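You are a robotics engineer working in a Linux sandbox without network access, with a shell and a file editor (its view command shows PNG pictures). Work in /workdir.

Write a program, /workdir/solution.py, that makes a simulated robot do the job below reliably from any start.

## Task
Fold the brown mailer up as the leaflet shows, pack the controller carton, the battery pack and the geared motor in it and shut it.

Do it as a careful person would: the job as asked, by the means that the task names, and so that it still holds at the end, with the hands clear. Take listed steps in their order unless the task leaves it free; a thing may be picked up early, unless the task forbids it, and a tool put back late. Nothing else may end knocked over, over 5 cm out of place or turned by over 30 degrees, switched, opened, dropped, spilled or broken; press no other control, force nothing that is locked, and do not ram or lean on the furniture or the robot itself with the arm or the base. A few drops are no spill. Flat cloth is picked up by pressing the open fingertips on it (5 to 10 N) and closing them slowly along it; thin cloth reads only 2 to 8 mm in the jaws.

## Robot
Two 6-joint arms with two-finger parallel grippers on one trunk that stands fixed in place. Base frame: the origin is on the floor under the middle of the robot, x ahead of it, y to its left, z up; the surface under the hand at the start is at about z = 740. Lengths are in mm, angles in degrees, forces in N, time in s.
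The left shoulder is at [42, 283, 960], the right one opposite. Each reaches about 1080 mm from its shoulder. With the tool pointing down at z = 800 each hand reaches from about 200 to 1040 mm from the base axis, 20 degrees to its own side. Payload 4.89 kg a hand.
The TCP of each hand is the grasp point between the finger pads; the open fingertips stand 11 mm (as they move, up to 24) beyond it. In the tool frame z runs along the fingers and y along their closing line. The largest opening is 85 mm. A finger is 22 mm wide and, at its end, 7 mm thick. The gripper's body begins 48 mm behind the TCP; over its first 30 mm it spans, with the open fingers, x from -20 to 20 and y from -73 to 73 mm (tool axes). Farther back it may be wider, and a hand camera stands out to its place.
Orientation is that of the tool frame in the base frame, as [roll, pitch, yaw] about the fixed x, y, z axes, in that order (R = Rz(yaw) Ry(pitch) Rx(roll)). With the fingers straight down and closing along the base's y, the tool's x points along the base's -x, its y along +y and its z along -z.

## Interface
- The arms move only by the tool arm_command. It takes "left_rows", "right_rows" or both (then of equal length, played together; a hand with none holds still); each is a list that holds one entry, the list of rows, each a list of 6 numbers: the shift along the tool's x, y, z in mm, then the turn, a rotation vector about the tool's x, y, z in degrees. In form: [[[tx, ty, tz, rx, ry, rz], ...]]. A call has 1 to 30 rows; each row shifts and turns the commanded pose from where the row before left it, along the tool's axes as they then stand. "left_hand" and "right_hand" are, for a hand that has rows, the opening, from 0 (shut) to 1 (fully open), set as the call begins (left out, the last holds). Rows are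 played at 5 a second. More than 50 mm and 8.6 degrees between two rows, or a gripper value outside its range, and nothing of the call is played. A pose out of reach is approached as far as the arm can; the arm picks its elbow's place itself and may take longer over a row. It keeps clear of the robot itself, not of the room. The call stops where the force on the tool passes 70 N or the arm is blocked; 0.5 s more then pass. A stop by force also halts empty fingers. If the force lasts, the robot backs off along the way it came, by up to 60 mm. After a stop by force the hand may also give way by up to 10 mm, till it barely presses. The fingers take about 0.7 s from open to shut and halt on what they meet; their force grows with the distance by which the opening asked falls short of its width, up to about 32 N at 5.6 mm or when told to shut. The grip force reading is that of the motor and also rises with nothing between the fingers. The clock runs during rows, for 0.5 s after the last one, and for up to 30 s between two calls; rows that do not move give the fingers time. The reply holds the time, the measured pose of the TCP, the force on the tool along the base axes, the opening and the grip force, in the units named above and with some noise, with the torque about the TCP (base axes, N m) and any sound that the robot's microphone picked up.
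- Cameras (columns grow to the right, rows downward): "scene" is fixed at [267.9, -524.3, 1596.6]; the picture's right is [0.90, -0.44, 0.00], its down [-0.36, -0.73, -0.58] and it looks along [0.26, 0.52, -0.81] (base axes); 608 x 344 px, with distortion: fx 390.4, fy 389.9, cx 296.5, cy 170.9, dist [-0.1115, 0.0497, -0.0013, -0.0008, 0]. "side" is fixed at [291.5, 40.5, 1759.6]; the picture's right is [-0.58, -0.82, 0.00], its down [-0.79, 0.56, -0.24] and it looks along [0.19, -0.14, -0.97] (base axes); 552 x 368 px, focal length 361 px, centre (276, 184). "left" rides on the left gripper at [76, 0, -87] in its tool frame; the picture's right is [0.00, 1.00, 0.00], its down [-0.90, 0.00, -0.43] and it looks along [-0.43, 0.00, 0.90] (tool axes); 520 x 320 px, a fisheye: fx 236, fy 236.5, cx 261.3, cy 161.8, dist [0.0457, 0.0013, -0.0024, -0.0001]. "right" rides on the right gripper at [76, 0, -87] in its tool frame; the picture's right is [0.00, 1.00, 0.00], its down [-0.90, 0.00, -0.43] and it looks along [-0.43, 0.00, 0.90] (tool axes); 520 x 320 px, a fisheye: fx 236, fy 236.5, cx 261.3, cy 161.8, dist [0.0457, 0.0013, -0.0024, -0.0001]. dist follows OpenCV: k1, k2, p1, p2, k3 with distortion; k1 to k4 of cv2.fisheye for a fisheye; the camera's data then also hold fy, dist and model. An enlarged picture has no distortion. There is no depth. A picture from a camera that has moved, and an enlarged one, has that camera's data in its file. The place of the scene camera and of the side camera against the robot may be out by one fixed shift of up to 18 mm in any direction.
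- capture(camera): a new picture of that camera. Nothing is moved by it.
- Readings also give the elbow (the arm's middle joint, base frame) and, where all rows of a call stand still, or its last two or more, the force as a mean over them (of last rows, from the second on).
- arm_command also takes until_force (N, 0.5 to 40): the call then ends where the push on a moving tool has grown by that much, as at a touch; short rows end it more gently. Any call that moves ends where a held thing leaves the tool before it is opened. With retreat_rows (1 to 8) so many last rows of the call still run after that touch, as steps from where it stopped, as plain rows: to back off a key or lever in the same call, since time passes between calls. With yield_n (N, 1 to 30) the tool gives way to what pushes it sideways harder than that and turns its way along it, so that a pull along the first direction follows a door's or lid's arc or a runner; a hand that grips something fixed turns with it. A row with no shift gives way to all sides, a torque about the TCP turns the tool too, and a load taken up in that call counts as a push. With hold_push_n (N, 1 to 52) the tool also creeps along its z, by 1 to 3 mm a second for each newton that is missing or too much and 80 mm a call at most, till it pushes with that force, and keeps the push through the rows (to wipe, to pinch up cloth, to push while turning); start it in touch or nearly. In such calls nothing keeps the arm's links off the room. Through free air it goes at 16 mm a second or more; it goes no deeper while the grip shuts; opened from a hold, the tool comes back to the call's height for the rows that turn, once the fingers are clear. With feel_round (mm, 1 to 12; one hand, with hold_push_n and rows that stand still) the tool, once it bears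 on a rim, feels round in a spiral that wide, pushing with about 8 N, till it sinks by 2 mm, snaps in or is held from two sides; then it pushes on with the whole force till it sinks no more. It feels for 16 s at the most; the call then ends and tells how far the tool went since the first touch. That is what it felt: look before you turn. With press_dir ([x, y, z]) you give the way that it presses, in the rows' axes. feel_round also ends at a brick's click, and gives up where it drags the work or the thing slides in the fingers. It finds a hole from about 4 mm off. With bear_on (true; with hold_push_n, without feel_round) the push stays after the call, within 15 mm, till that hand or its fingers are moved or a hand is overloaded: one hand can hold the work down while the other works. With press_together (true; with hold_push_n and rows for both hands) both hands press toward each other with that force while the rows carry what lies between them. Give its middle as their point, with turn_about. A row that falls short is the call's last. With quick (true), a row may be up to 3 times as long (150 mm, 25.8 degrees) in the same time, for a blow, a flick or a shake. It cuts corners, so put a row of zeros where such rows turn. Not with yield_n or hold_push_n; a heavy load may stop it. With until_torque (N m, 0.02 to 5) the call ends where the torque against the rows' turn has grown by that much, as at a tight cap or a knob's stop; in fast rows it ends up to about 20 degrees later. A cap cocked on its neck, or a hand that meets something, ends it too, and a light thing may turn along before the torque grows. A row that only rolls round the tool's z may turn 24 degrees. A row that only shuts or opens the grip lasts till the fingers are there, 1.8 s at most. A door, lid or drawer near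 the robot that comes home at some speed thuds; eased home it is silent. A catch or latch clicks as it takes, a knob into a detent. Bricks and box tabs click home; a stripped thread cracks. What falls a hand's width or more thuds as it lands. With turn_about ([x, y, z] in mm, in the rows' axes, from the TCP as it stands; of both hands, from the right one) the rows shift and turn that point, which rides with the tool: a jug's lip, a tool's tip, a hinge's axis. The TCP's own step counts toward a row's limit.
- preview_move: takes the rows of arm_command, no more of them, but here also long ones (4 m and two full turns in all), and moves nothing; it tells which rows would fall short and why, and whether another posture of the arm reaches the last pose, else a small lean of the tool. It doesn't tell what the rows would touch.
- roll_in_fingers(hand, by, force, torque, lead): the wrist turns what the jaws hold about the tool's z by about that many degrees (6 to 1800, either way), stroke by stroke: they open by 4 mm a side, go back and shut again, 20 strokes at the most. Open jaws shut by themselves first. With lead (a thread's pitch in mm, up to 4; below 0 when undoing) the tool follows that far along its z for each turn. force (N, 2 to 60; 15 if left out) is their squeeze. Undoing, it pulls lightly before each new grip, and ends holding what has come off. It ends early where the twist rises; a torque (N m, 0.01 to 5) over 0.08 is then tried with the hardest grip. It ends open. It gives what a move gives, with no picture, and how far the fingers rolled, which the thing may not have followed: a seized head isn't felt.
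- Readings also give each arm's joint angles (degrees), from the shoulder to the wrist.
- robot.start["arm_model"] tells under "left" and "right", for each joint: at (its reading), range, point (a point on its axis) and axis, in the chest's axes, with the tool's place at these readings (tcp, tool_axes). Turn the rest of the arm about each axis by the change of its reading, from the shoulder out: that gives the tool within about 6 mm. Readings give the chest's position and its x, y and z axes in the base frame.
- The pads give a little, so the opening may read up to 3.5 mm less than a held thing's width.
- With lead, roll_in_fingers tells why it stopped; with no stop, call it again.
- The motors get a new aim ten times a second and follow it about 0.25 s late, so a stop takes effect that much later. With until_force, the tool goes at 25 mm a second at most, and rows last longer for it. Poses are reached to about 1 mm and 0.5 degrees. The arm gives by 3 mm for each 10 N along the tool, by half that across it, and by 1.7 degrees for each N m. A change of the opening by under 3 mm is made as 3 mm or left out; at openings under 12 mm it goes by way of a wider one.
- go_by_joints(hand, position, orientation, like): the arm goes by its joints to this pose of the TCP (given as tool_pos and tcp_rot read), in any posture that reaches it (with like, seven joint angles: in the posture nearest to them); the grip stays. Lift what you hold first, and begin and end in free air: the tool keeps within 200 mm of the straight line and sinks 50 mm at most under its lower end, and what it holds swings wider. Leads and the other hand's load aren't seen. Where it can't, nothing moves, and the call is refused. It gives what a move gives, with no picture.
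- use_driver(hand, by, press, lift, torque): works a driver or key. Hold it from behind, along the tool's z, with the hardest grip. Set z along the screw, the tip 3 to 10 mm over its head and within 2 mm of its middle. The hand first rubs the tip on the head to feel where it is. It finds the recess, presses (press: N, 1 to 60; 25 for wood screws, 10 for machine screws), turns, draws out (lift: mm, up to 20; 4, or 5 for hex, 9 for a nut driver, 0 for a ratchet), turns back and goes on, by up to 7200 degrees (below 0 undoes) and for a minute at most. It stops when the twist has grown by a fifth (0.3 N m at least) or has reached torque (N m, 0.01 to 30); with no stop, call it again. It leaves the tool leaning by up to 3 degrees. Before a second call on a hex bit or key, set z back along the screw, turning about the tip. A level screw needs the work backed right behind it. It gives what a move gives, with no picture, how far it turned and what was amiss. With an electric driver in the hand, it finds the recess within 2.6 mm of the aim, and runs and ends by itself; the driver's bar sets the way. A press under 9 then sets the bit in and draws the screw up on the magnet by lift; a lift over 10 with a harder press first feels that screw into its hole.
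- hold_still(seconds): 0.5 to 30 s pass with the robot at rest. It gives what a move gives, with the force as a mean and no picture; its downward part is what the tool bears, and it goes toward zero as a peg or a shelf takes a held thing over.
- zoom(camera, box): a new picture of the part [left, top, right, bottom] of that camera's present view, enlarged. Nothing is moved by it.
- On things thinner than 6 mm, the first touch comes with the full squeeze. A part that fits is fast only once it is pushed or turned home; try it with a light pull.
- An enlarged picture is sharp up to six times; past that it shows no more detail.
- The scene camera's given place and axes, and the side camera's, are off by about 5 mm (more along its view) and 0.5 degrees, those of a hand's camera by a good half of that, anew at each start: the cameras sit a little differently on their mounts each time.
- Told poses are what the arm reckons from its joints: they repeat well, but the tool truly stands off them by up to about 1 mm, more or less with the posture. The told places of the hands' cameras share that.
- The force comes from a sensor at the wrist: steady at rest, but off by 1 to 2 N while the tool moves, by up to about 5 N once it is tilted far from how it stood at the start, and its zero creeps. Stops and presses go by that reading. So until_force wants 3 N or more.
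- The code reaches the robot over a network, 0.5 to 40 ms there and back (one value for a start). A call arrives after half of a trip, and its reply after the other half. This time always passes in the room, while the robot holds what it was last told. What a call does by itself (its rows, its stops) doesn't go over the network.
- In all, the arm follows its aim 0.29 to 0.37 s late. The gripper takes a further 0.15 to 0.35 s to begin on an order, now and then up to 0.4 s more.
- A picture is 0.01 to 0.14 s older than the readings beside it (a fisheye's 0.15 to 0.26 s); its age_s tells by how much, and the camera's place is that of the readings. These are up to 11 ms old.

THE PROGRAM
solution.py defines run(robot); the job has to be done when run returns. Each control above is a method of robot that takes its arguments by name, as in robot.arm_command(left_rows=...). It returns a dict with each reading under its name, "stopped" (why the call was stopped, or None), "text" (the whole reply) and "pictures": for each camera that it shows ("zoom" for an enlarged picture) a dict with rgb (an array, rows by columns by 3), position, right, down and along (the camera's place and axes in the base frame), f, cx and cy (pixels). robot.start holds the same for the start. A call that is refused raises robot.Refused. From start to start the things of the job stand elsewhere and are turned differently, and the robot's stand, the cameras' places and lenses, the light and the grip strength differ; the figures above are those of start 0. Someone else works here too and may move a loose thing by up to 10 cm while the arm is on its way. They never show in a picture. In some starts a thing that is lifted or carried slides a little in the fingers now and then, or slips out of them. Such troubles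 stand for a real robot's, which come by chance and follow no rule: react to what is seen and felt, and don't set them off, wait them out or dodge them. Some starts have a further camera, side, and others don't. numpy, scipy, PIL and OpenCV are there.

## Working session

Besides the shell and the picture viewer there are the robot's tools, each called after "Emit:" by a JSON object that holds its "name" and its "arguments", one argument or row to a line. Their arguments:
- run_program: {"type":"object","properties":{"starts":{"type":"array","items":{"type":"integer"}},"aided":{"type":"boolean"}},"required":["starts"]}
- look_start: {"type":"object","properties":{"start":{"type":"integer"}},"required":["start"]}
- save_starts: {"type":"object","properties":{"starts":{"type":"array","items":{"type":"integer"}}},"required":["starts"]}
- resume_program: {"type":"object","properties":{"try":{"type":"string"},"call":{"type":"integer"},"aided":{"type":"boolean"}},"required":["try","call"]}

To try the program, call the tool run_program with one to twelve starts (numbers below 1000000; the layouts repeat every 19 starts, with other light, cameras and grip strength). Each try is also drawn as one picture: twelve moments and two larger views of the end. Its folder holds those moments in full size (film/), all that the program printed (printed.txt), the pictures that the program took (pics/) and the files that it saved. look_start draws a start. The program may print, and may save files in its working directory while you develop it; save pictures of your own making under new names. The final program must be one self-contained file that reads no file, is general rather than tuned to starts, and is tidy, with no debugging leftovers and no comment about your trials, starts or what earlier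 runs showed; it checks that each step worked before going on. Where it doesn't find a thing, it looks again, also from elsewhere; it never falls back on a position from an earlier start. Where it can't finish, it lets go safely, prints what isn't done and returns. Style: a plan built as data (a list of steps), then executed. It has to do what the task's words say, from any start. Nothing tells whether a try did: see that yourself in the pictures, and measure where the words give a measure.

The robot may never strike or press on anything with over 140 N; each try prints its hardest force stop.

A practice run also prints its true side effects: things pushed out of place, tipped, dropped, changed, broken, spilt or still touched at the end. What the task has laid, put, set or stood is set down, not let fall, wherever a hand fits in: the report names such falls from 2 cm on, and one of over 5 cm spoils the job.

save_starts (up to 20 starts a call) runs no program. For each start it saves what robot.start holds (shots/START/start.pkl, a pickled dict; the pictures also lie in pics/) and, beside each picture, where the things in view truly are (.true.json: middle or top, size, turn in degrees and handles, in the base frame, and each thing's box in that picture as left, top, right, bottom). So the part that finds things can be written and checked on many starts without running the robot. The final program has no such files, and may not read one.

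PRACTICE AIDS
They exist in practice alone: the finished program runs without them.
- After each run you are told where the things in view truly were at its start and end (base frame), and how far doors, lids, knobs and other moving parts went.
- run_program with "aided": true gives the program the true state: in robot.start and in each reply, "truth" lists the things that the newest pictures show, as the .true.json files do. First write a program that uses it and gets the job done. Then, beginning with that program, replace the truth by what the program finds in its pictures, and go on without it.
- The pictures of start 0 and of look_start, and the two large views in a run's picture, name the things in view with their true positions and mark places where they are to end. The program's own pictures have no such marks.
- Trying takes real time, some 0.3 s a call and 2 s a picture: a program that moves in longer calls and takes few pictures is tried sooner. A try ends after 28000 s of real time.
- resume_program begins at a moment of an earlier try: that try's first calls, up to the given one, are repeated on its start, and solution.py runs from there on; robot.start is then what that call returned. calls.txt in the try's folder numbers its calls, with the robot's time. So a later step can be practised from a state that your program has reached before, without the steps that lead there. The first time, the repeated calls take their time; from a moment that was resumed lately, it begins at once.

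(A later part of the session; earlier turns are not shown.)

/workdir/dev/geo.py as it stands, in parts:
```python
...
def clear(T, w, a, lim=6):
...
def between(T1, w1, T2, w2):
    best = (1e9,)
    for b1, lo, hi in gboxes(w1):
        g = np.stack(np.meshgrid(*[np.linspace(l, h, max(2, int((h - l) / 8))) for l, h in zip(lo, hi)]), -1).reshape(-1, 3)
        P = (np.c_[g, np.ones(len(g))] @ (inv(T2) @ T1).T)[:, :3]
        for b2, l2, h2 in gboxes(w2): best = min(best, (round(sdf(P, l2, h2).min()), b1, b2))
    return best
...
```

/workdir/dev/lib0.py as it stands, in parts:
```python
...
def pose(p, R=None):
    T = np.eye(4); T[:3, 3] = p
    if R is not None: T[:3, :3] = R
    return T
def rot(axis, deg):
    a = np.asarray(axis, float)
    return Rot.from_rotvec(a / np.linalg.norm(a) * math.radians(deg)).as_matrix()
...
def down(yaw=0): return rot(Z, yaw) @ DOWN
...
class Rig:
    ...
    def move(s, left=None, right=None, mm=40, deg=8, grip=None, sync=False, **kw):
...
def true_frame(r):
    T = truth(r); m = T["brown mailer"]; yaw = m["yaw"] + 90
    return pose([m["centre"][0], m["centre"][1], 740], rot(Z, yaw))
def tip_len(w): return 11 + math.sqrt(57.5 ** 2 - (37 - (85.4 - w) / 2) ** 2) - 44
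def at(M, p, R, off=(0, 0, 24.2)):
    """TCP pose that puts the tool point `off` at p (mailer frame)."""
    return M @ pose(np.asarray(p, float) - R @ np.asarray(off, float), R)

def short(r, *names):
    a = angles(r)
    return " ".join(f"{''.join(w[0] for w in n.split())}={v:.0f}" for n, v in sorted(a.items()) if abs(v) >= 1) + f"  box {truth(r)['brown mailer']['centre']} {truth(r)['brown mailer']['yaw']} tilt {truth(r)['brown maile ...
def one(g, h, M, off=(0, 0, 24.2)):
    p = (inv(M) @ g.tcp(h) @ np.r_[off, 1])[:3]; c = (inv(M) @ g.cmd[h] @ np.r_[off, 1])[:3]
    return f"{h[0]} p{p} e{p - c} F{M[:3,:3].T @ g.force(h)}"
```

View /workdir/pics/geo.png

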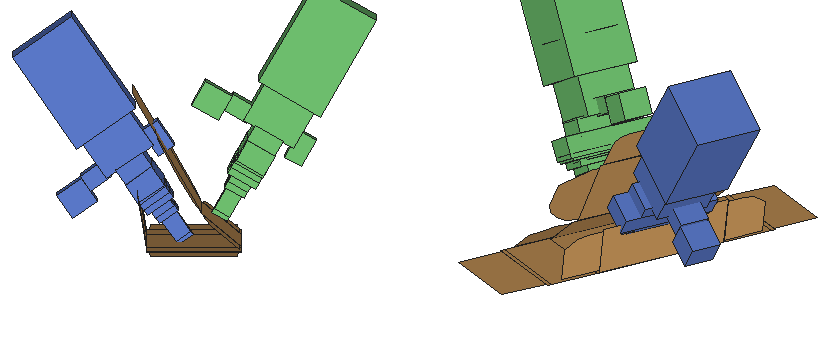

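```bash
cd /workdir/dev; cat > lib1.py <<'EOF'
def tool(yaw=0, lx=0, ly=0): return rot(X, -ly) @ rot(Y, lx) @ down(yaw)
def cs(a): return math.cos(math.radians(a)), math.sin(math.radians(a))
TIP = 24.2
FRONT = (-11, 0, TIP)
def chain(tb, tl):
    return np.array([59 + 65 * cs(tb)[0] + 114.6 * cs(tb + tl)[0], 0, 1.4 + 65 * cs(tb)[1] + 114.6 * cs(tb + tl)[1]])
def say(g, M, tag, **offs):
    print(f"{tag} t={g.r['time']}", *[one(g, h, M, o) + f" w{g.r[h + '_gripper_width']}" for h, o in offs.items()], "|", short(g.r))
def fit_frame(r):
    return true_frame(r)
def front_wall(g, M):
    RH = tool(90, ly=40); RP = tool(0); hp = np.array([40, 30, 3.]); y = 28
    P = lambda x, z: at(M, [x, y, z], RP, FRONT)
    g.move(left=at(M, hp + [0, 0, 60], RH, FRONT), right=P(-130, 60), grip=0)
    g.move(left=[at(M, hp + [0, 0, 5], RH, FRONT)], right=P(-130, 5), mm=20)
    g.move(left=at(M, hp + [0, 0, -12], RH, FRONT), right=P(-127, -1), mm=4)
    g.move(right=P(-119, -1), mm=3); say(g, M, "press", right=FRONT, left=FRONT)
    arc = lambda a, r, z0=-1: P(-59 - r * cs(a)[0], z0 + r * cs(a)[1])
    g.move(right=[arc(a, 60) for a in (8, 22, 40, 58)] + [P(-96, 42), P(-92, 36), P(-75, 40), P(-59, 44)] + [arc(a, 45, 2.5) for a in (110, 125, 134, 138)])
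    say(g, M, "over", right=FRONT)
    g.r = g.robot.hold_still(seconds=5); say(g, M, "held", right=FRONT)
    g.move(right=[arc(115, 45, 2.5), P(-80, 48), P(-95, 90)], left=at(M, hp + [0, 0, -4], RH, FRONT)); say(g, M, "off", right=FRONT, left=FRONT)
    g.move(left=at(M, hp + [-30, 0, -4], RH, FRONT), right=P(-125, 120), mm=8); say(g, M, "drag", left=FRONT)
    g.move(left=at(M, hp + [-30, 0, 20], RH, FRONT))
def back_wall(g, M):
    RH = tool(90, ly=40); hp = np.array([40, 30, 3.]); y = 28
    w = 40; RP = tool(90, lx=8); E = (0, -w / 2, tip_len(w))
    P = lambda x, z: at(M, [x, y, z], RP, E)
    g.move(right=[at(M, [-100, -120, 150], tool(45)), at(M, [150, -100, 120], tool(90)), P(302, 40)], left=at(M, hp + [0, 0, 5], RH, FRONT), grip={"right": w})
    g.move(right=P(302, 5), mm=20)
    g.move(left=at(M, hp + [0, 0, -12], RH, FRONT), right=P(300, 0), mm=4); say(g, M, "down", right=E)
    g.move(right=P(292, 0), mm=3); say(g, M, "press", right=E)
    arc = lambda a, r: P(238.6 + r * cs(a)[0], r * cs(a)[1])
    g.move(right=[arc(a, 53.5) for a in (8, 22, 40, 58)] + [P(272, 38), P(268, 25)]); say(g, M, "lift", right=E)
    H = (0, 0, TIP + 3.1); S = lambda tb, tl, lean=0: at(M, chain(tb, tl) + [0, y, 0], tool(90, lx=-lean), H)
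    g.move(right=S(0, 0), mm=10); say(g, M, "in", right=H)
    g.move(right=[S(0, 0)] * 4, grip=0); say(g, M, "pinch", right=H)
    g.robot.capture(camera="right")
    w2 = 50; RF = tool(90, ly=40); F = (-11, 0, tip_len(w2)); fp = np.array([-15, 142, 3.])
    g.move(left=[at(M, hp + [0, 20, 70], RH, FRONT), at(M, fp + [0, 30, 70], RF, F)])
    g.move(left=[at(M, fp + [0, 25, 50], RF, F), at(M, fp + [0, 0, 5], RF, F)], grip=w2, mm=15)
    g.move(left=at(M, fp + [0, 0, -13], RF, F), mm=4); say(g, M, "flap", left=F)
    for seq in ([(0, 12), (0, 25), (10, 25), (20, 25), (30, 25)], [(t, 25) for t in (40, 50, 60, 70, 80, 90)], [(100, 25, 8), (110, 25, 16), (120, 22, 24)], [(128, 20, 30), (134, 18, 33), (138, 17, 35)]):
        g.move(right=[S(*s) for s in seq]); say(g, M, seq[-1], right=H)
    g.r = g.robot.hold_still(seconds=5); say(g, M, "held", right=H, left=F)
    g.move(right=[S(128, 18, 28), S(118, 14, 20), S(108, 10, 12), S(98, 6, 5), S(88, 3, 0), S(82, 0, 0)]); say(g, M, "back", right=H)
    g.move(right=[S(82, 0)] * 3, grip=40)
    g.move(right=pose(Z * 80) @ S(82, 0), left=at(M, fp + [0, 30, 50], RF, F)); say(g, M, "free")
EOF
cat > e8.py <<'EOF'
def run(robot):
    g = Rig(robot)
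    front_wall(g, true_frame(g.r))
    back_wall(g, true_frame(g.r))
EOF
cat > t1.py <<'EOF'
from geo import *
exec(open('lib1.py').read())
M=np.eye(4); y=28
H = (0, 0, TIP + 3.1); S = lambda tb, tl, lean=0: at(M, chain(tb, tl) + [0, y, 0], tool(90, lx=-lean), H)
w2 = 50; RF = tool(90, ly=40); F = (-11, 0, tip_len(w2)); fp = np.array([-15, 142, 3.]); TH=at(M,fp,RF,F)
for tb,tl,le in ((0,0,0),(60,25,0),(100,25,8),(120,22,24),(138,17,35)):
    a=dict(fw=80,bw=tb,l=tl,tf=90+le-tb-tl)
    print(tb,clear(TH,w2,a),'|',between(TH,w2,S(tb,tl,le),3))
EOF
python3 t1.py; cat lib0.py lib1.py e8.py > ../solution.py
```

```text
0 lfe/link:0 low/tip:0 low/fing:5 table/tip:3 | (167, 'link', 'knuck')
60 lfe/link:0 low/tip:0 low/fing:5 table/tip:3 | (118, 'cam', 'link')
100 lfe/link:0 llw/cam:-3 low/tip:0 low/fing:5 table/tip:3 | (84, 'cam', 'fing')
120 lfe/link:0 lbe/link:3 low/tip:0 low/fing:5 table/tip:3 | (86, 'cam', 'fing')
138 lfe/link:0 lbe/fing:-2 low/tip:0 low/fing:5 table/tip:3 | (92, 'cam', 'link')
```

Emit:
{"name": "run_program", "arguments": {
  "starts": [15],
  "aided": true
}}

```text
start 15: the program ran to its end; ended at 56 s after 28 calls; force stops 1, the hardest at 70 N; side effects: none; picture: runs/013_start15/film.png
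truly, at the start (base frame, mm): brown mailer middle [401.0, -99.0, 741.0], turned -88.0 degrees; controller carton middle [532.0, -337.0, 749.0], turned 23.0 degrees; brown mailer inside top [405.0, -98.0, 743.0], turned -88.0 degrees; battery pack middle [644.0, 274.0, 749.0], turned 14.0 degrees; geared motor middle [453.0, 297.0, 749.0], turned 12.0 degrees; brown mailer right lid wing middle [587.0, -198.0, 741.0], turned to 0.0 degrees (shut 90.0, open 0.0); leaflet middle [833.0, -112.0, 873.0], turned -94.0 degrees; brown mailer right back ear middle [496.0, -211.0, 741.0], turned to 0.0 degrees (shut 90.0, open 0.0); brown mailer tuck flap middle [669.0, -89.0, 741.0], turned to -0.0 degrees (shut 90.0, open 0.0); brown mailer lid middle [583.0, -92.0, 741.0], turned to -0.0 degrees (shut 90.0, open 0.0); brown mailer right inner wall middle [409.0, -296.0, 741.0], turned to 0.0 degrees (shut 90.0, open 0.0); brown mailer right wall top middle [408.0, -260.0, 741.0], turned to 0.0 degrees (shut 90.0, open 0.0); brown mailer right outer wall middle [406.0, -224.0, 741.0], turned to -0.0 degrees (shut 90.0, open 0.0); brown mailer back wall middle [493.0, -95.0, 741.0], turned to -0.0 degrees (shut 90.0, open 0.0); brown mailer left lid wing middle [579.0, 14.0, 741.0], turned to 0.0 degrees (shut 90.0, open 0.0); brown mailer left back ear middle [487.0, 21.0, 741.0], turned to 0.0 degrees (shut 90.0, open 0.0)
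truly, at the end (base frame, mm): brown mailer middle [353.0, -108.0, 742.0], turned -86.0 degrees; controller carton middle [532.0, -337.0, 749.0], turned 23.0 degrees; brown mailer inside top [357.0, -108.0, 743.0], turned -86.0 degrees; battery pack middle [644.0, 274.0, 749.0], turned 14.0 degrees; geared motor middle [453.0, 297.0, 749.0], turned 12.0 degrees; brown mailer left inner wall middle [338.0, 89.0, 742.0], turned to 0.0 degrees (shut 90.0, open 0.0); brown mailer left wall top middle [341.0, 54.0, 742.0], turned to 0.3 degrees (shut 90.0, open 0.0); brown mailer left outer wall middle [344.0, 18.0, 742.0], turned to -0.0 degrees (shut 90.0, open 0.0); brown mailer left back ear middle [434.0, 15.0, 742.0], turned to 1.0 degrees (shut 90.0, open 0.0); brown mailer left front ear middle [255.0, 1.0, 742.0], turned to 0.2 degrees (shut 90.0, open 0.0); brown mailer left lid wing middle [527.0, 12.0, 742.0], turned to 0.2 degrees (shut 90.0, open 0.0); brown mailer back wall middle [445.0, -101.0, 742.0], turned to 0.0 degrees (shut 90.0, open 0.0); brown mailer front wall middle [262.0, -115.0, 742.0], turned to 0.4 degrees (shut 90.0, open 0.0); brown mailer lid middle [534.0, -94.0, 742.0], turned to -0.1 degrees (shut 90.0, open 0.0); brown mailer tuck flap middle [619.0, -88.0, 749.0], turned to 15.8 degrees (shut 90.0, open 0.0); brown mailer right back ear middle [452.0, -217.0, 742.0], turned to 0.7 degrees (shut 90.0, open 0.0)
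truly, parts that move: brown mailer right lid wing turns from 90 (shut) to 0 (open) degrees: 0 at the start, 0 to 0.5 on the way, 0.5 at the end; brown mailer right back ear turns from 90 (shut) to 0 (open) degrees: 0 at the start, 0 to 0.7 on the way, 0.7 at the end; brown mailer tuck flap turns from 90 (shut) to 0 (open) degrees: -0 at the start, -0 to 41.4 on the way, 15.8 at the end; brown mailer lid turns from 90 (shut) to 0 (open) degrees: -0 at the start, -0.2 to 0.3 on the way, -0.1 at the end; brown mailer right inner wall turns from 90 (shut) to 0 (open) degrees: 0 at the start, 0 to 0 on the way, 0 at the end; brown mailer right wall top turns from 90 (shut) to 0 (open) degrees: 0 at the start, 0 to 0 on the way, 0 at the end; brown mailer right outer wall turns from 90 (shut) to 0 (open) degrees: -0 at the start, -0 to 0.4 on the way, 0.3 at the end; brown mailer back wall turns from 90 (shut) to 0 (open) degrees: -0 at the start, -0 to 0.2 on the way, 0 at the end
press t=7.6 r p[-122.6   27.7   -0.1] e[-3.6 -0.3  0.9] F[-8.9 -0.2  2.1] w0.0 l p[40.6 29.9  2.2] e[ 0.6 -0.1 11.2] F[-3.9  1.7 25.5] w0.0 |   box [402.0, -99.0, 741.0] -88.0 tilt 0
over t=10.7 r p[-25.5  27.6  33.2] e[ 0.  -0.4  0.6] F[-0.4  0.3 -0.7] w0.0 |   box [405.0, -99.0, 741.0] -88.0 tilt 0
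held t=16.2 r p[-25.7  27.7  33.2] e[-0.2 -0.3  0.6] F[-0.3  0.  -0.7] w0.0 |   box [405.0, -99.0, 741.0] -88.0 tilt 0
off t=17.9 r p[-94.9  27.8  90.1] e[ 0.1 -0.2  0.1] F[ 0.2 -0.  -0.4] w0.0 l p[40.8 30.4  2.4] e[0.8 0.4 3.4] F[1.6 1.6 5.9] w0.0 |   box [404.0, -99.0, 741.0] -88.0 tilt 0
drag t=19.7 l p[11.9 30.2  2.4] e[1.9 0.2 3.4] F[2.2 3.  6.8] w0.0 |   box [385.0, -102.0, 741.0] -86.0 tilt 0
down t=27.7 r p[300.1  27.4   0.7] e[ 0.1 -0.6  0.7] F[-0.2  0.5  0.2] w40.0 |   box [384.0, -102.0, 741.0] -86.0 tilt 0
press t=28.9 r p[296.7  27.5   2.2] e[ 4.7 -0.5  2.2] F[ 8.8  0.4 -0.4] w41.6 |   box [384.0, -102.0, 741.0] -86.0 tilt 0
lift t=30.8 r p[279.2  27.3  38.6] e[11.2 -0.7 13.6] F[22.5  0.1 17.3] w44.8 | tf=41  box [384.0, -102.0, 741.0] -86.0 tilt 0
in t=32.6 r p[249.6  26.9   9.3] e[11.  -1.1  7.9] F[25.8 -2.   7.5] w44.8 | tf=15  box [362.0, -106.0, 742.0] -86.0 tilt 0
   stopped: stopped in row 1 (left hand): the force on the tool passed its limit at 70 N (the readings
pinch t=33.4 r p[250.4  26.9   9.9] e[0. 0. 0.] F[-0.4  0.3  0.4] w0.0 | lbe=1 tf=13  box [353.0, -109.0, 742.0] -86.0 tilt 0
flap t=39.0 l p[-16.6 142.5   2.5] e[-1.6  0.5 12.5] F[-2.1  0.9  7.7] w50.4 | lbe=1 tf=13  box [353.0, -108.0, 742.0] -86.0 tilt 0
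(30, 25) t=40.6 r p[181.   27.8 127.6] e[-0.  -0.2 -0.2] F[ 0.4 -0.  -0.1] w0.0 | lbe=1 tf=16  box [353.0, -108.0, 742.0] -86.0 tilt 0
(90, 25) t=42.5 r p[ 10.5  28.2 169.5] e[-0.1  0.2 -0.8] F[0.2 0.3 0. ] w0.0 | lbe=1  box [353.0, -108.0, 742.0] -86.0 tilt 0
(120, 22, 24) t=43.9 r p[-64.1  28.3 128. ] e[-0.3  0.3 -0.2] F[ 2.  -1.5 -1. ] w0.0 | lbe=1  box [353.0, -108.0, 742.0] -86.0 tilt 0
(138, 17, 35) t=45.1 r p[-93.4  28.5  92.2] e[-0.2  0.5 -1.2] F[ 2.9 -1.7 -1.5] w0.0 | lbe=1  box [353.0, -108.0, 742.0] -86.0 tilt 0
held t=50.7 r p[-93.3  28.6  92.4] e[-0.1  0.6 -1. ] F[ 3.  -1.3 -1.4] w0.0 l p[-16.6 142.4   2.5] e[-1.6  0.4 12.5] F[-2.1  0.7  7.7] w50.4 | lbe=1  box [353.0, -108.0, 742.0] -86.0 tilt 0
back t=53.1 r p[ 83.9  28.7 178.9] e[-0.1  0.7 -0.4] F[ 0.3 -0.   0. ] w0.0 | lbe=1 tf=16  box [353.0, -108.0, 742.0] -86.0 tilt 0
free t=56.0 | lbe=1 tf=16  box [353.0, -108.0, 742.0] -86.0 tilt 0
```

```bash
cd /workdir/runs/013_start15; ls . film pics; grep -o "front wall turns[^;]*;" -r . | head; cat ../00[5-8]_start15/printed.txt | cut -c1-170 | head -70
```

```text
.:
calls.txt
film
film.png
pics
printed.txt
solution.py

film:
00_0s.png
01_6s.png
02_16s.png
03_16s.png
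04_25s.png
05_31s.png
06_37s.png
07_42s.png
08_51s.png
09_51s.png
10_56s.png
11_56s.png

pics:
000_left.json
000_left.png
000_right.json
000_right.png
000_scene.json
000_scene.png
000_side.json
000_side.png
021_right.json
021_right.png
above r p[-130.3  -40.5   59.1] e[-0.3 -0.5 -0.9] F[ 0.2 -0.1 -0.1] | lF [-0.5  0.7 -0.3]   box [401.0, -99.0, 741.0] -88.0 tilt 0
near r p[-130.3  -40.2    4.1] e[-0.3 -0.2 -0.9] F[0.4 0.1 0.2] | lF [-1.3  0.8 -0.5]   box [401.0, -99.0, 741.0] -88.0 tilt 0
hold r p[-130.3  -40.2    0.2] e[-0.3 -0.2 -0.3] F[0.7 0.1 0. ] | lF [-3.3  1.6  9.1]   box [402.0, -99.0, 741.0] -88.0 tilt 0
-125 r p[-125.1  -40.7    0.4] e[-0.1 -0.7 -0.1] F[0.2 0.2 0.2] | lF [-3.8  1.6  9.7]   box [402.0, -99.0, 741.0] -88.0 tilt 0
-124 r p[-123.8  -40.4    0.2] e[ 0.2 -0.4 -0.3] F[ 0.1 -0.   0.1] | lF [-3.7  1.5  9.5]   box [402.0, -99.0, 741.0] -88.0 tilt 0
-123 r p[-123.2  -40.5    0.1] e[-0.2 -0.5 -0.4] F[-2.2 -0.3  0.3] | lF [-3.4  1.2  9.3]   box [402.0, -99.0, 741.0] -88.0 tilt 0
-122 r p[-122.4  -40.8    0.4] e[-0.4 -0.8 -0.1] F[-3.6 -0.9  0.5] | lF [-2.3  1.5  9.1]   box [402.0, -99.0, 741.0] -88.0 tilt 0
-121 r p[-122.1  -41.     0.2] e[-1.1 -1.  -0.3] F[-3.2 -0.8  0.5] | lF [-1.5  1.9  9.1]   box [403.0, -99.0, 741.0] -87.0 tilt 0
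3 r p[-121.5  -40.6    2.5] e[-0.6 -0.6 -0.9] F[-3.7 -1.5 -0.9] | lF [-0.3  1.2  8. ] fw=2  box [403.0, -99.0, 742.0] -87.0 tilt 0
6 r p[-121.   -40.3    5.5] e[-0.3 -0.3 -0.8] F[-2.1  0.2 -1.2] | lF [-1.   1.9  8.8] fw=4  box [403.0, -99.0, 741.0] -87.0 tilt 0
10 r p[-119.7  -40.4    9.4] e[ 0.4 -0.4 -0.7] F[ 0.2  0.2 -0.7] | lF [-0.8  1.5  9. ]   box [403.0, -99.0, 741.0] -87.0 tilt 0
15 r p[-118.3  -40.5   13.6] e[ 0.6 -0.5 -1.1] F[ 0.4 -0.4  0.1] | lF [-0.3  1.8  8.5]   box [403.0, -99.0, 741.0] -87.0 tilt 0
20 r p[-117.4  -40.4   19.1] e[-0.1 -0.4 -0.2] F[ 0.2  0.7 -0.6] | lF [-0.6  1.7  8.5]   box [403.0, -99.0, 741.0] -87.0 tilt 0
30 r p[-113.1  -40.2   27.5] e[-0.4 -0.2 -0.5] F[ 0.1 -0.1 -0.6] | lF [-0.3  1.6  8.5]   box [403.0, -99.0, 741.0] -87.0 tilt 0
40 r p[-107.   -40.4   36. ] e[-0.5 -0.4  0.1] F[ 0.2 -0.  -0.6] | lF [-0.8  1.7  8.9]   box [403.0, -99.0, 741.0] -87.0 tilt 0
-90 r p[-89.9 -40.8  35.3] e[ 0.1 -0.8 -0.7] F[-0.5  0.1 -0.4] | lF [-0.9  1.8  8.9]   box [403.0, -99.0, 741.0] -87.0 tilt 0
-100 r p[-99.7 -40.4  35.4] e[ 0.3 -0.4 -0.6] F[ 0.9  0.6 -0.2] | lF [-0.3  1.7  8.5]   box [403.0, -99.0, 741.0] -87.0 tilt 0
-115 r p[-115.   -40.5   35.4] e[ 0.  -0.5 -0.6] F[ 1.5  0.3 -0.6] | lF [-0.3  1.7  8.8]   box [403.0, -99.0, 741.0] -87.0 tilt 0
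-80 r p[-80.5 -40.2  35.5] e[-0.5 -0.2 -0.5] F[-0.  -0.2 -0.7] | lF [-0.7  1.4  9.1]   box [403.0, -99.0, 741.0] -87.0 tilt 0
-70 r p[-70.6 -40.6  35.5] e[-0.6 -0.6 -0.5] F[-0.1  0.2 -0.1] | lF [-0.6  1.5  9. ]   box [403.0, -99.0, 741.0] -87.0 tilt 0
-60 r p[-60.7 -40.5  35.6] e[-0.7 -0.5 -0.4] F[ 0.5  0.5 -0.3] | lF [-0.7  1.4  8.9]   box [403.0, -99.0, 741.0] -87.0 tilt 0
-70 r p[-70.8 -40.6  35.9] e[-0.8 -0.6 -0.1] F[ 0.7  0.3 -0.1] | lF [-0.5  1.5  8.9]   box [403.0, -99.0, 741.0] -87.0 tilt 0
-80 r p[-80.6 -40.3  35.9] e[-0.6 -0.3 -0.1] F[ 1.1 -0.  -0.2] | lF [0.  1.4 8.5]   box [403.0, -99.0, 741.0] -87.0 tilt 0
-95 r p[-95.1 -40.2  36.2] e[-0.1 -0.2  0.2] F[ 0.4 -0.5 -0.3] | lF [-0.4  1.7  8.6]   box [403.0, -99.0, 741.0] -87.0 tilt 0
-60 r p[-60.7 -41.   35.2] e[-0.7 -1.  -0.8] F[-0.1 -0.1 -0.1] | lF [-0.8  1.4  8.9]   box [403.0, -99.0, 741.0] -87.0 tilt 0
-50 r p[-50.7 -40.7  35.3] e[-0.7 -0.7 -0.7] F[-0.6 -0.1  0. ] | lF [-0.7  1.4  8.5]   box [403.0, -99.0, 741.0] -87.0 tilt 0
-40 r p[-40.5 -40.9  35.3] e[-0.5 -0.9 -0.7] F[ 0.   0.1 -0.1] | lF [-0.9  1.4  8.9]   box [403.0, -99.0, 741.0] -87.0 tilt 0
-50 r p[-50.4 -40.6  35.5] e[-0.4 -0.6 -0.5] F[1.2 0.2 0.2] | lF [-0.5  1.8  8.6]   box [403.0, -99.0, 741.0] -87.0 tilt 0
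-60 r p[-60.5 -40.5  35.5] e[-0.5 -0.5 -0.5] F[ 0.5  0.4 -0.1] | lF [-0.5  1.1  8.5]   box [403.0, -99.0, 741.0] -87.0 tilt 0
-80 r p[-80.5 -40.4  35.7] e[-0.5 -0.4 -0.3] F[ 0.5 -0.   0.1] | lF [-0.4  1.5  8.4]   box [403.0, -99.0, 741.0] -87.0 tilt 0
-40 r p[-40.8 -40.8  34.9] e[-0.8 -0.8 -1.1] F[ 0.2  0.5 -0.1] | lF [-0.9  1.5  9. ]   box [403.0, -99.0, 741.0] -87.0 tilt 0
-30 r p[-30.4 -40.6  35.7] e[-0.4 -0.6 -0.3] F[0.8 0.3 0.1] | lF [-1.   1.2  8.7]   box [403.0, -99.0, 741.0] -87.0 tilt 0
-20 r p[-20.9 -40.8  35.6] e[-0.9 -0.8 -0.4] F[-0.  -0.2  0. ] | lF [-0.9  1.5  9. ]   box [403.0, -99.0, 741.0] -87.0 tilt 0
-40 r p[-40.9 -40.3  35.8] e[-0.9 -0.3 -0.2] F[0.8 0.2 0.3] | lF [-0.8  1.2  8.4]   box [403.0, -99.0, 741.0] -87.0 tilt 0
-60 r p[-60.8 -40.6  35.7] e[-0.8 -0.6 -0.3] F[ 0.5  0.5 -0.3] | lF [-0.7  1.5  8.2]   box [403.0, -99.0, 741.0] -87.0 tilt 0
-80 r p[-80.4 -40.2  36. ] e[-0.4 -0.2  0. ] F[ 0.7 -0.2  0.1] | lF [-0.5  1.4  8.5]   box [403.0, -99.0, 741.0] -87.0 tilt 0
wait r p[-80.3 -40.3  36. ] e[-0.3 -0.3  0. ] F[ 0.5 -0.1 -0.1] | lF [-0.9  1.6  8.9]   box [403.0, -99.0, 741.0] -87.0 tilt 0
wait r p[-80.3 -40.3  36. ] e[-0.3 -0.3  0. ] F[ 0.9 -0.2  0.2] | lF [-0.9  1.2  8.9]   box [403.0, -99.0, 741.0] -87.0 tilt 0
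wait r p[-80.3 -40.3  36. ] e[-0.3 -0.3  0. ] F[ 0.6 -0.   0.2] | lF [-0.9  1.1  8.5]   box [403.0, -99.0, 741.0] -87.0 tilt 0
above r p[-130.4   24.6   60.5] e[-0.4 -0.4  0.5] F[ 1.1 -0.  -0.8] | lF [-0.9  1.  -0.8]   box [401.0, -99.0, 741.0] -88.0 tilt 0
near r p[-129.9   25.1    5.2] e[0.1 0.1 0.2] F[ 0.3 -0.1  0.6] | lF [-1.7  1.  -0.7]   box [401.0, -99.0, 741.0] -88.0 tilt 0
hold r p[-126.5   25.1    1.2] e[0.5 0.1 0.7] F[ 0.2 -0.3  0.1] | lF [-6.3  2.2 26.2]   box [402.0, -99.0, 741.0] -88.0 tilt 0
press r p[-122.7   24.8    1.4] e[-3.2 -0.2  0.9] F[-9.  -0.4  2.2] | lF [-4.   1.6 25.4]   box [402.0, -99.0, 741.0] -88.0 tilt 0
5 r p[-122.1   24.3    5. ] e[-2.9 -0.7 -0.3] F[-7.7 -0.9  0. ] | lF [-3.1  1.2 25.1] fw=3  box [403.0, -99.0, 741.0] -88.0 tilt 0
10 r p[-121.6   24.5    9.3] e[-3.  -0.5 -0.7] F[-5.9  0.1 -1.2] | lF [-3.2  1.6 25.5] fw=6  box [403.0, -99.0, 741.0] -88.0 tilt 0
20 r p[-116.2   24.9   20.1] e[-0.4 -0.1  0.8] F[ 0.   0.1 -0.1] | lF [-3.8  1.4 26. ]   box [403.0, -99.0, 741.0] -88.0 tilt 0
30 r p[-111.4   25.4   28.9] e[-0.   0.4  0.9] F[ 0.2 -0.2 -0.4] | lF [-3.6  1.5 25.7]   box [403.0, -99.0, 741.0] -88.0 tilt 0
40 r p[-105.6   24.9   36.6] e[-0.3 -0.1  0.8] F[-0.2 -0.3  0.2] | lF [-3.7  1.3 25.6]   box [403.0, -99.0, 741.0] -88.0 tilt 0
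-90 r p[-89.9  25.1  37.1] e[0.1 0.1 1.1] F[ 0.2  0.7 -0.6] | lF [-3.5  1.2 26. ]   box [403.0, -99.0, 741.0] -88.0 tilt 0
-125 r p[-125.2   25.2   36.6] e[-0.2  0.2  0.6] F[ 0.6  0.3 -0.5] | lF [-3.4  1.3 25.7]   box [403.0, -99.0, 741.0] -88.0 tilt 0
-70 r p[-69.7  25.1  37.2] e[0.3 0.1 1.2] F[-0.6 -0.3 -0.3] | lF [-3.3  1.7 25.8]   box [403.0, -99.0, 741.0] -88.0 tilt 0
-59 r p[-58.3  25.   36.7] e[0.7 0.  0.7] F[ 0.3 -0.1 -0.2] | lF [-3.   1.6 25.7]   box [403.0, -99.0, 741.0] -88.0 tilt 0
-105 r p[-105.    25.    36.5] e[-0.  -0.   0.5] F[ 0.3 -0.1 -0.3] | lF [-3.   1.4 25.4]   box [403.0, -99.0, 741.0] -88.0 tilt 0
-45 r p[-45.   24.9  36.5] e[-0.  -0.1  0.5] F[-0.1  0.3 -0.3] | lF [-3.3  1.5 25.7]   box [403.0, -99.0, 741.0] -88.0 tilt 0
-90 r p[-89.9  25.2  37.3] e[0.1 0.2 1.3] F[ 1.  -0.  -0.9] | lF [-3.2  1.3 25.6]   box [403.0, -99.0, 741.0] -88.0 tilt 0
-30 r p[-29.6  24.5  36.6] e[ 0.4 -0.5  0.6] F[0.6 0.4 0.4] | lF [-3.4  1.  25.7]   box [403.0, -99.0, 741.0] -88.0 tilt 0
-80 r p[-79.2  24.7  37.3] e[ 0.8 -0.3  1.3] F[ 0.5 -0.3 -0.6] | lF [-3.4  1.4 25.7]   box [403.0, -99.0, 741.0] -88.0 tilt 0
wait r p[-79.3  24.7  37.3] e[ 0.7 -0.3  1.3] F[ 0.7 -0.1 -0.1] | lF [-3.4  1.2 25.6]   box [403.0, -99.0, 741.0] -88.0 tilt 0
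hold r p[-126.5   24.8   -0. ] e[ 0.5 -0.2  1. ] F[ 0.8 -0.9  2.3]   
press r p[-123.    25.    -0.2] e[-3.5 -0.   0.8] F[-9.   0.3  2.9]   
20 r p[-119.6   24.    19. ] e[-3.7 -1.  -0.7] F[-9.4  0.1 -0.9] fw=15  
40 r p[-105.2   24.4   38.8] e[ 0.2 -0.6  0.9] F[ 0.5 -0.1 -0.7]   
hold r p[-128.8   22.5    0.3] e[-0.3 -0.2  0.8] F[ 0.1 -0.1  0.1]   
press r p[-124.    22.1   -0.2] e[-3.  -0.6  0.3] F[-6.5  0.3  1.8]   
roll r p[-121.5   22.5    3.3] e[-0.4 -0.4  0.6] F[-0.7 -0.5 -0.1]   
yaw r p[-121.4   27.2    4.8] e[-0.4  0.   0.5] F[-1.6 -0.  -1.2]   
20 r p[-117.7   27.1   19.1] e[-0.3 -0.   0.4] F[-1.1 -1.3 -0.5]   
40 r p[-107.7   27.3   37.6] e[-0.8  0.1  0.7] F[-1.  -0.6 -0.9]   
```

View /workdir/runs/013_start15/film.png

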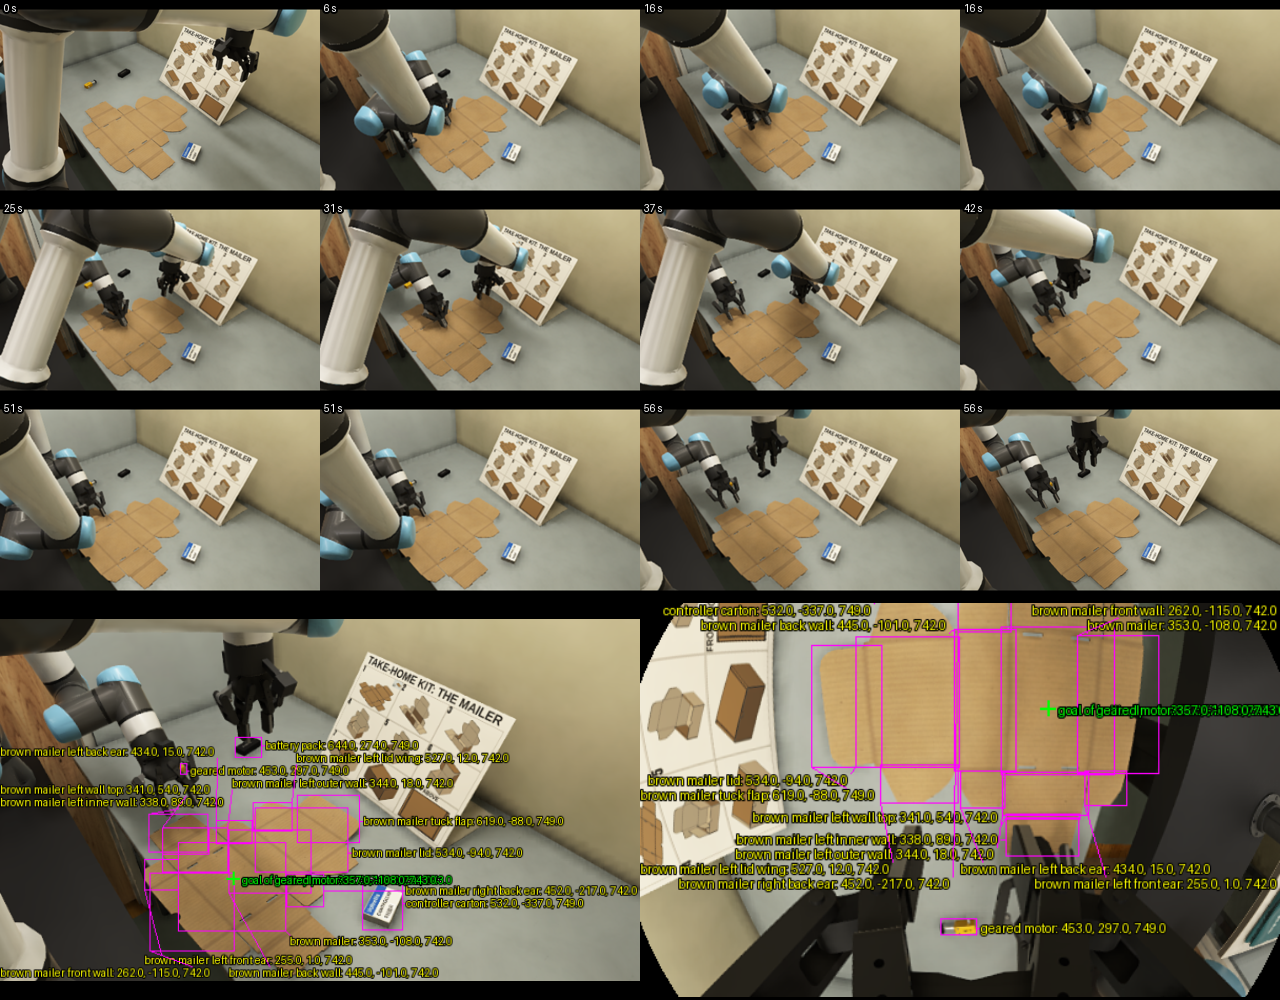

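```bash
cd /workdir/dev; cat > e9.py <<'EOF'
def run(robot):
    g = Rig(robot); M = true_frame(g.r)
    RH = tool(90, ly=40); RP = tool(0); hp = np.array([40, 30, 3.]); y = 28
    P = lambda x, z: at(M, [x, y, z], RP, FRONT)
    g.move(left=at(M, hp + [0, 0, 60], RH, FRONT), right=P(-130, 60), grip=0)
    g.move(left=[at(M, hp + [0, 0, 5], RH, FRONT)], right=P(-130, 5), mm=20)
    g.move(left=at(M, hp + [0, 0, -18], RH, FRONT), right=P(-127, -2), mm=5)
    r = 57.5
    arc = lambda a, r, z0=-1: P(-59 - r * cs(a)[0], z0 + r * cs(a)[1])
    g.move(right=P(-59 - r, -2), mm=4); say(g, M, "press", right=FRONT, left=FRONT)
    g.move(right=[arc(25, r), arc(50, r), arc(70, r)]); say(g, M, "lift", right=FRONT)
    g.move(right=[P(-85, 75), P(-130, 60)]); say(g, M, "off", right=FRONT)
    # the same on the tuck flap, with the closed finger
    M = true_frame(g.r)
    B = (11, 0, TIP); P = lambda x, z: at(M, [x, y, z], RP, B)
    g.move(right=[at(M, [-100, -120, 150], tool(0)), at(M, [150, -120, 120], tool(0)), P(301, 40)])
    g.move(right=P(301, 5), mm=20); g.move(right=P(299, -2), mm=5)
    r = 51
    arc = lambda a, r, z0=-1: P(238.6 + r * cs(a)[0], z0 + r * cs(a)[1])
    g.move(right=P(238.6 + r, -2), mm=4); say(g, M, "press", right=B, left=FRONT)
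    g.move(right=[arc(25, r), arc(50, r), arc(70, r)]); say(g, M, "lift", right=B)
    g.move(right=[P(262, 75), P(280, 80)]); say(g, M, "off", right=B)
EOF
cat lib0.py lib1.py e9.py > ../solution.py
```

```text
(no output)
```

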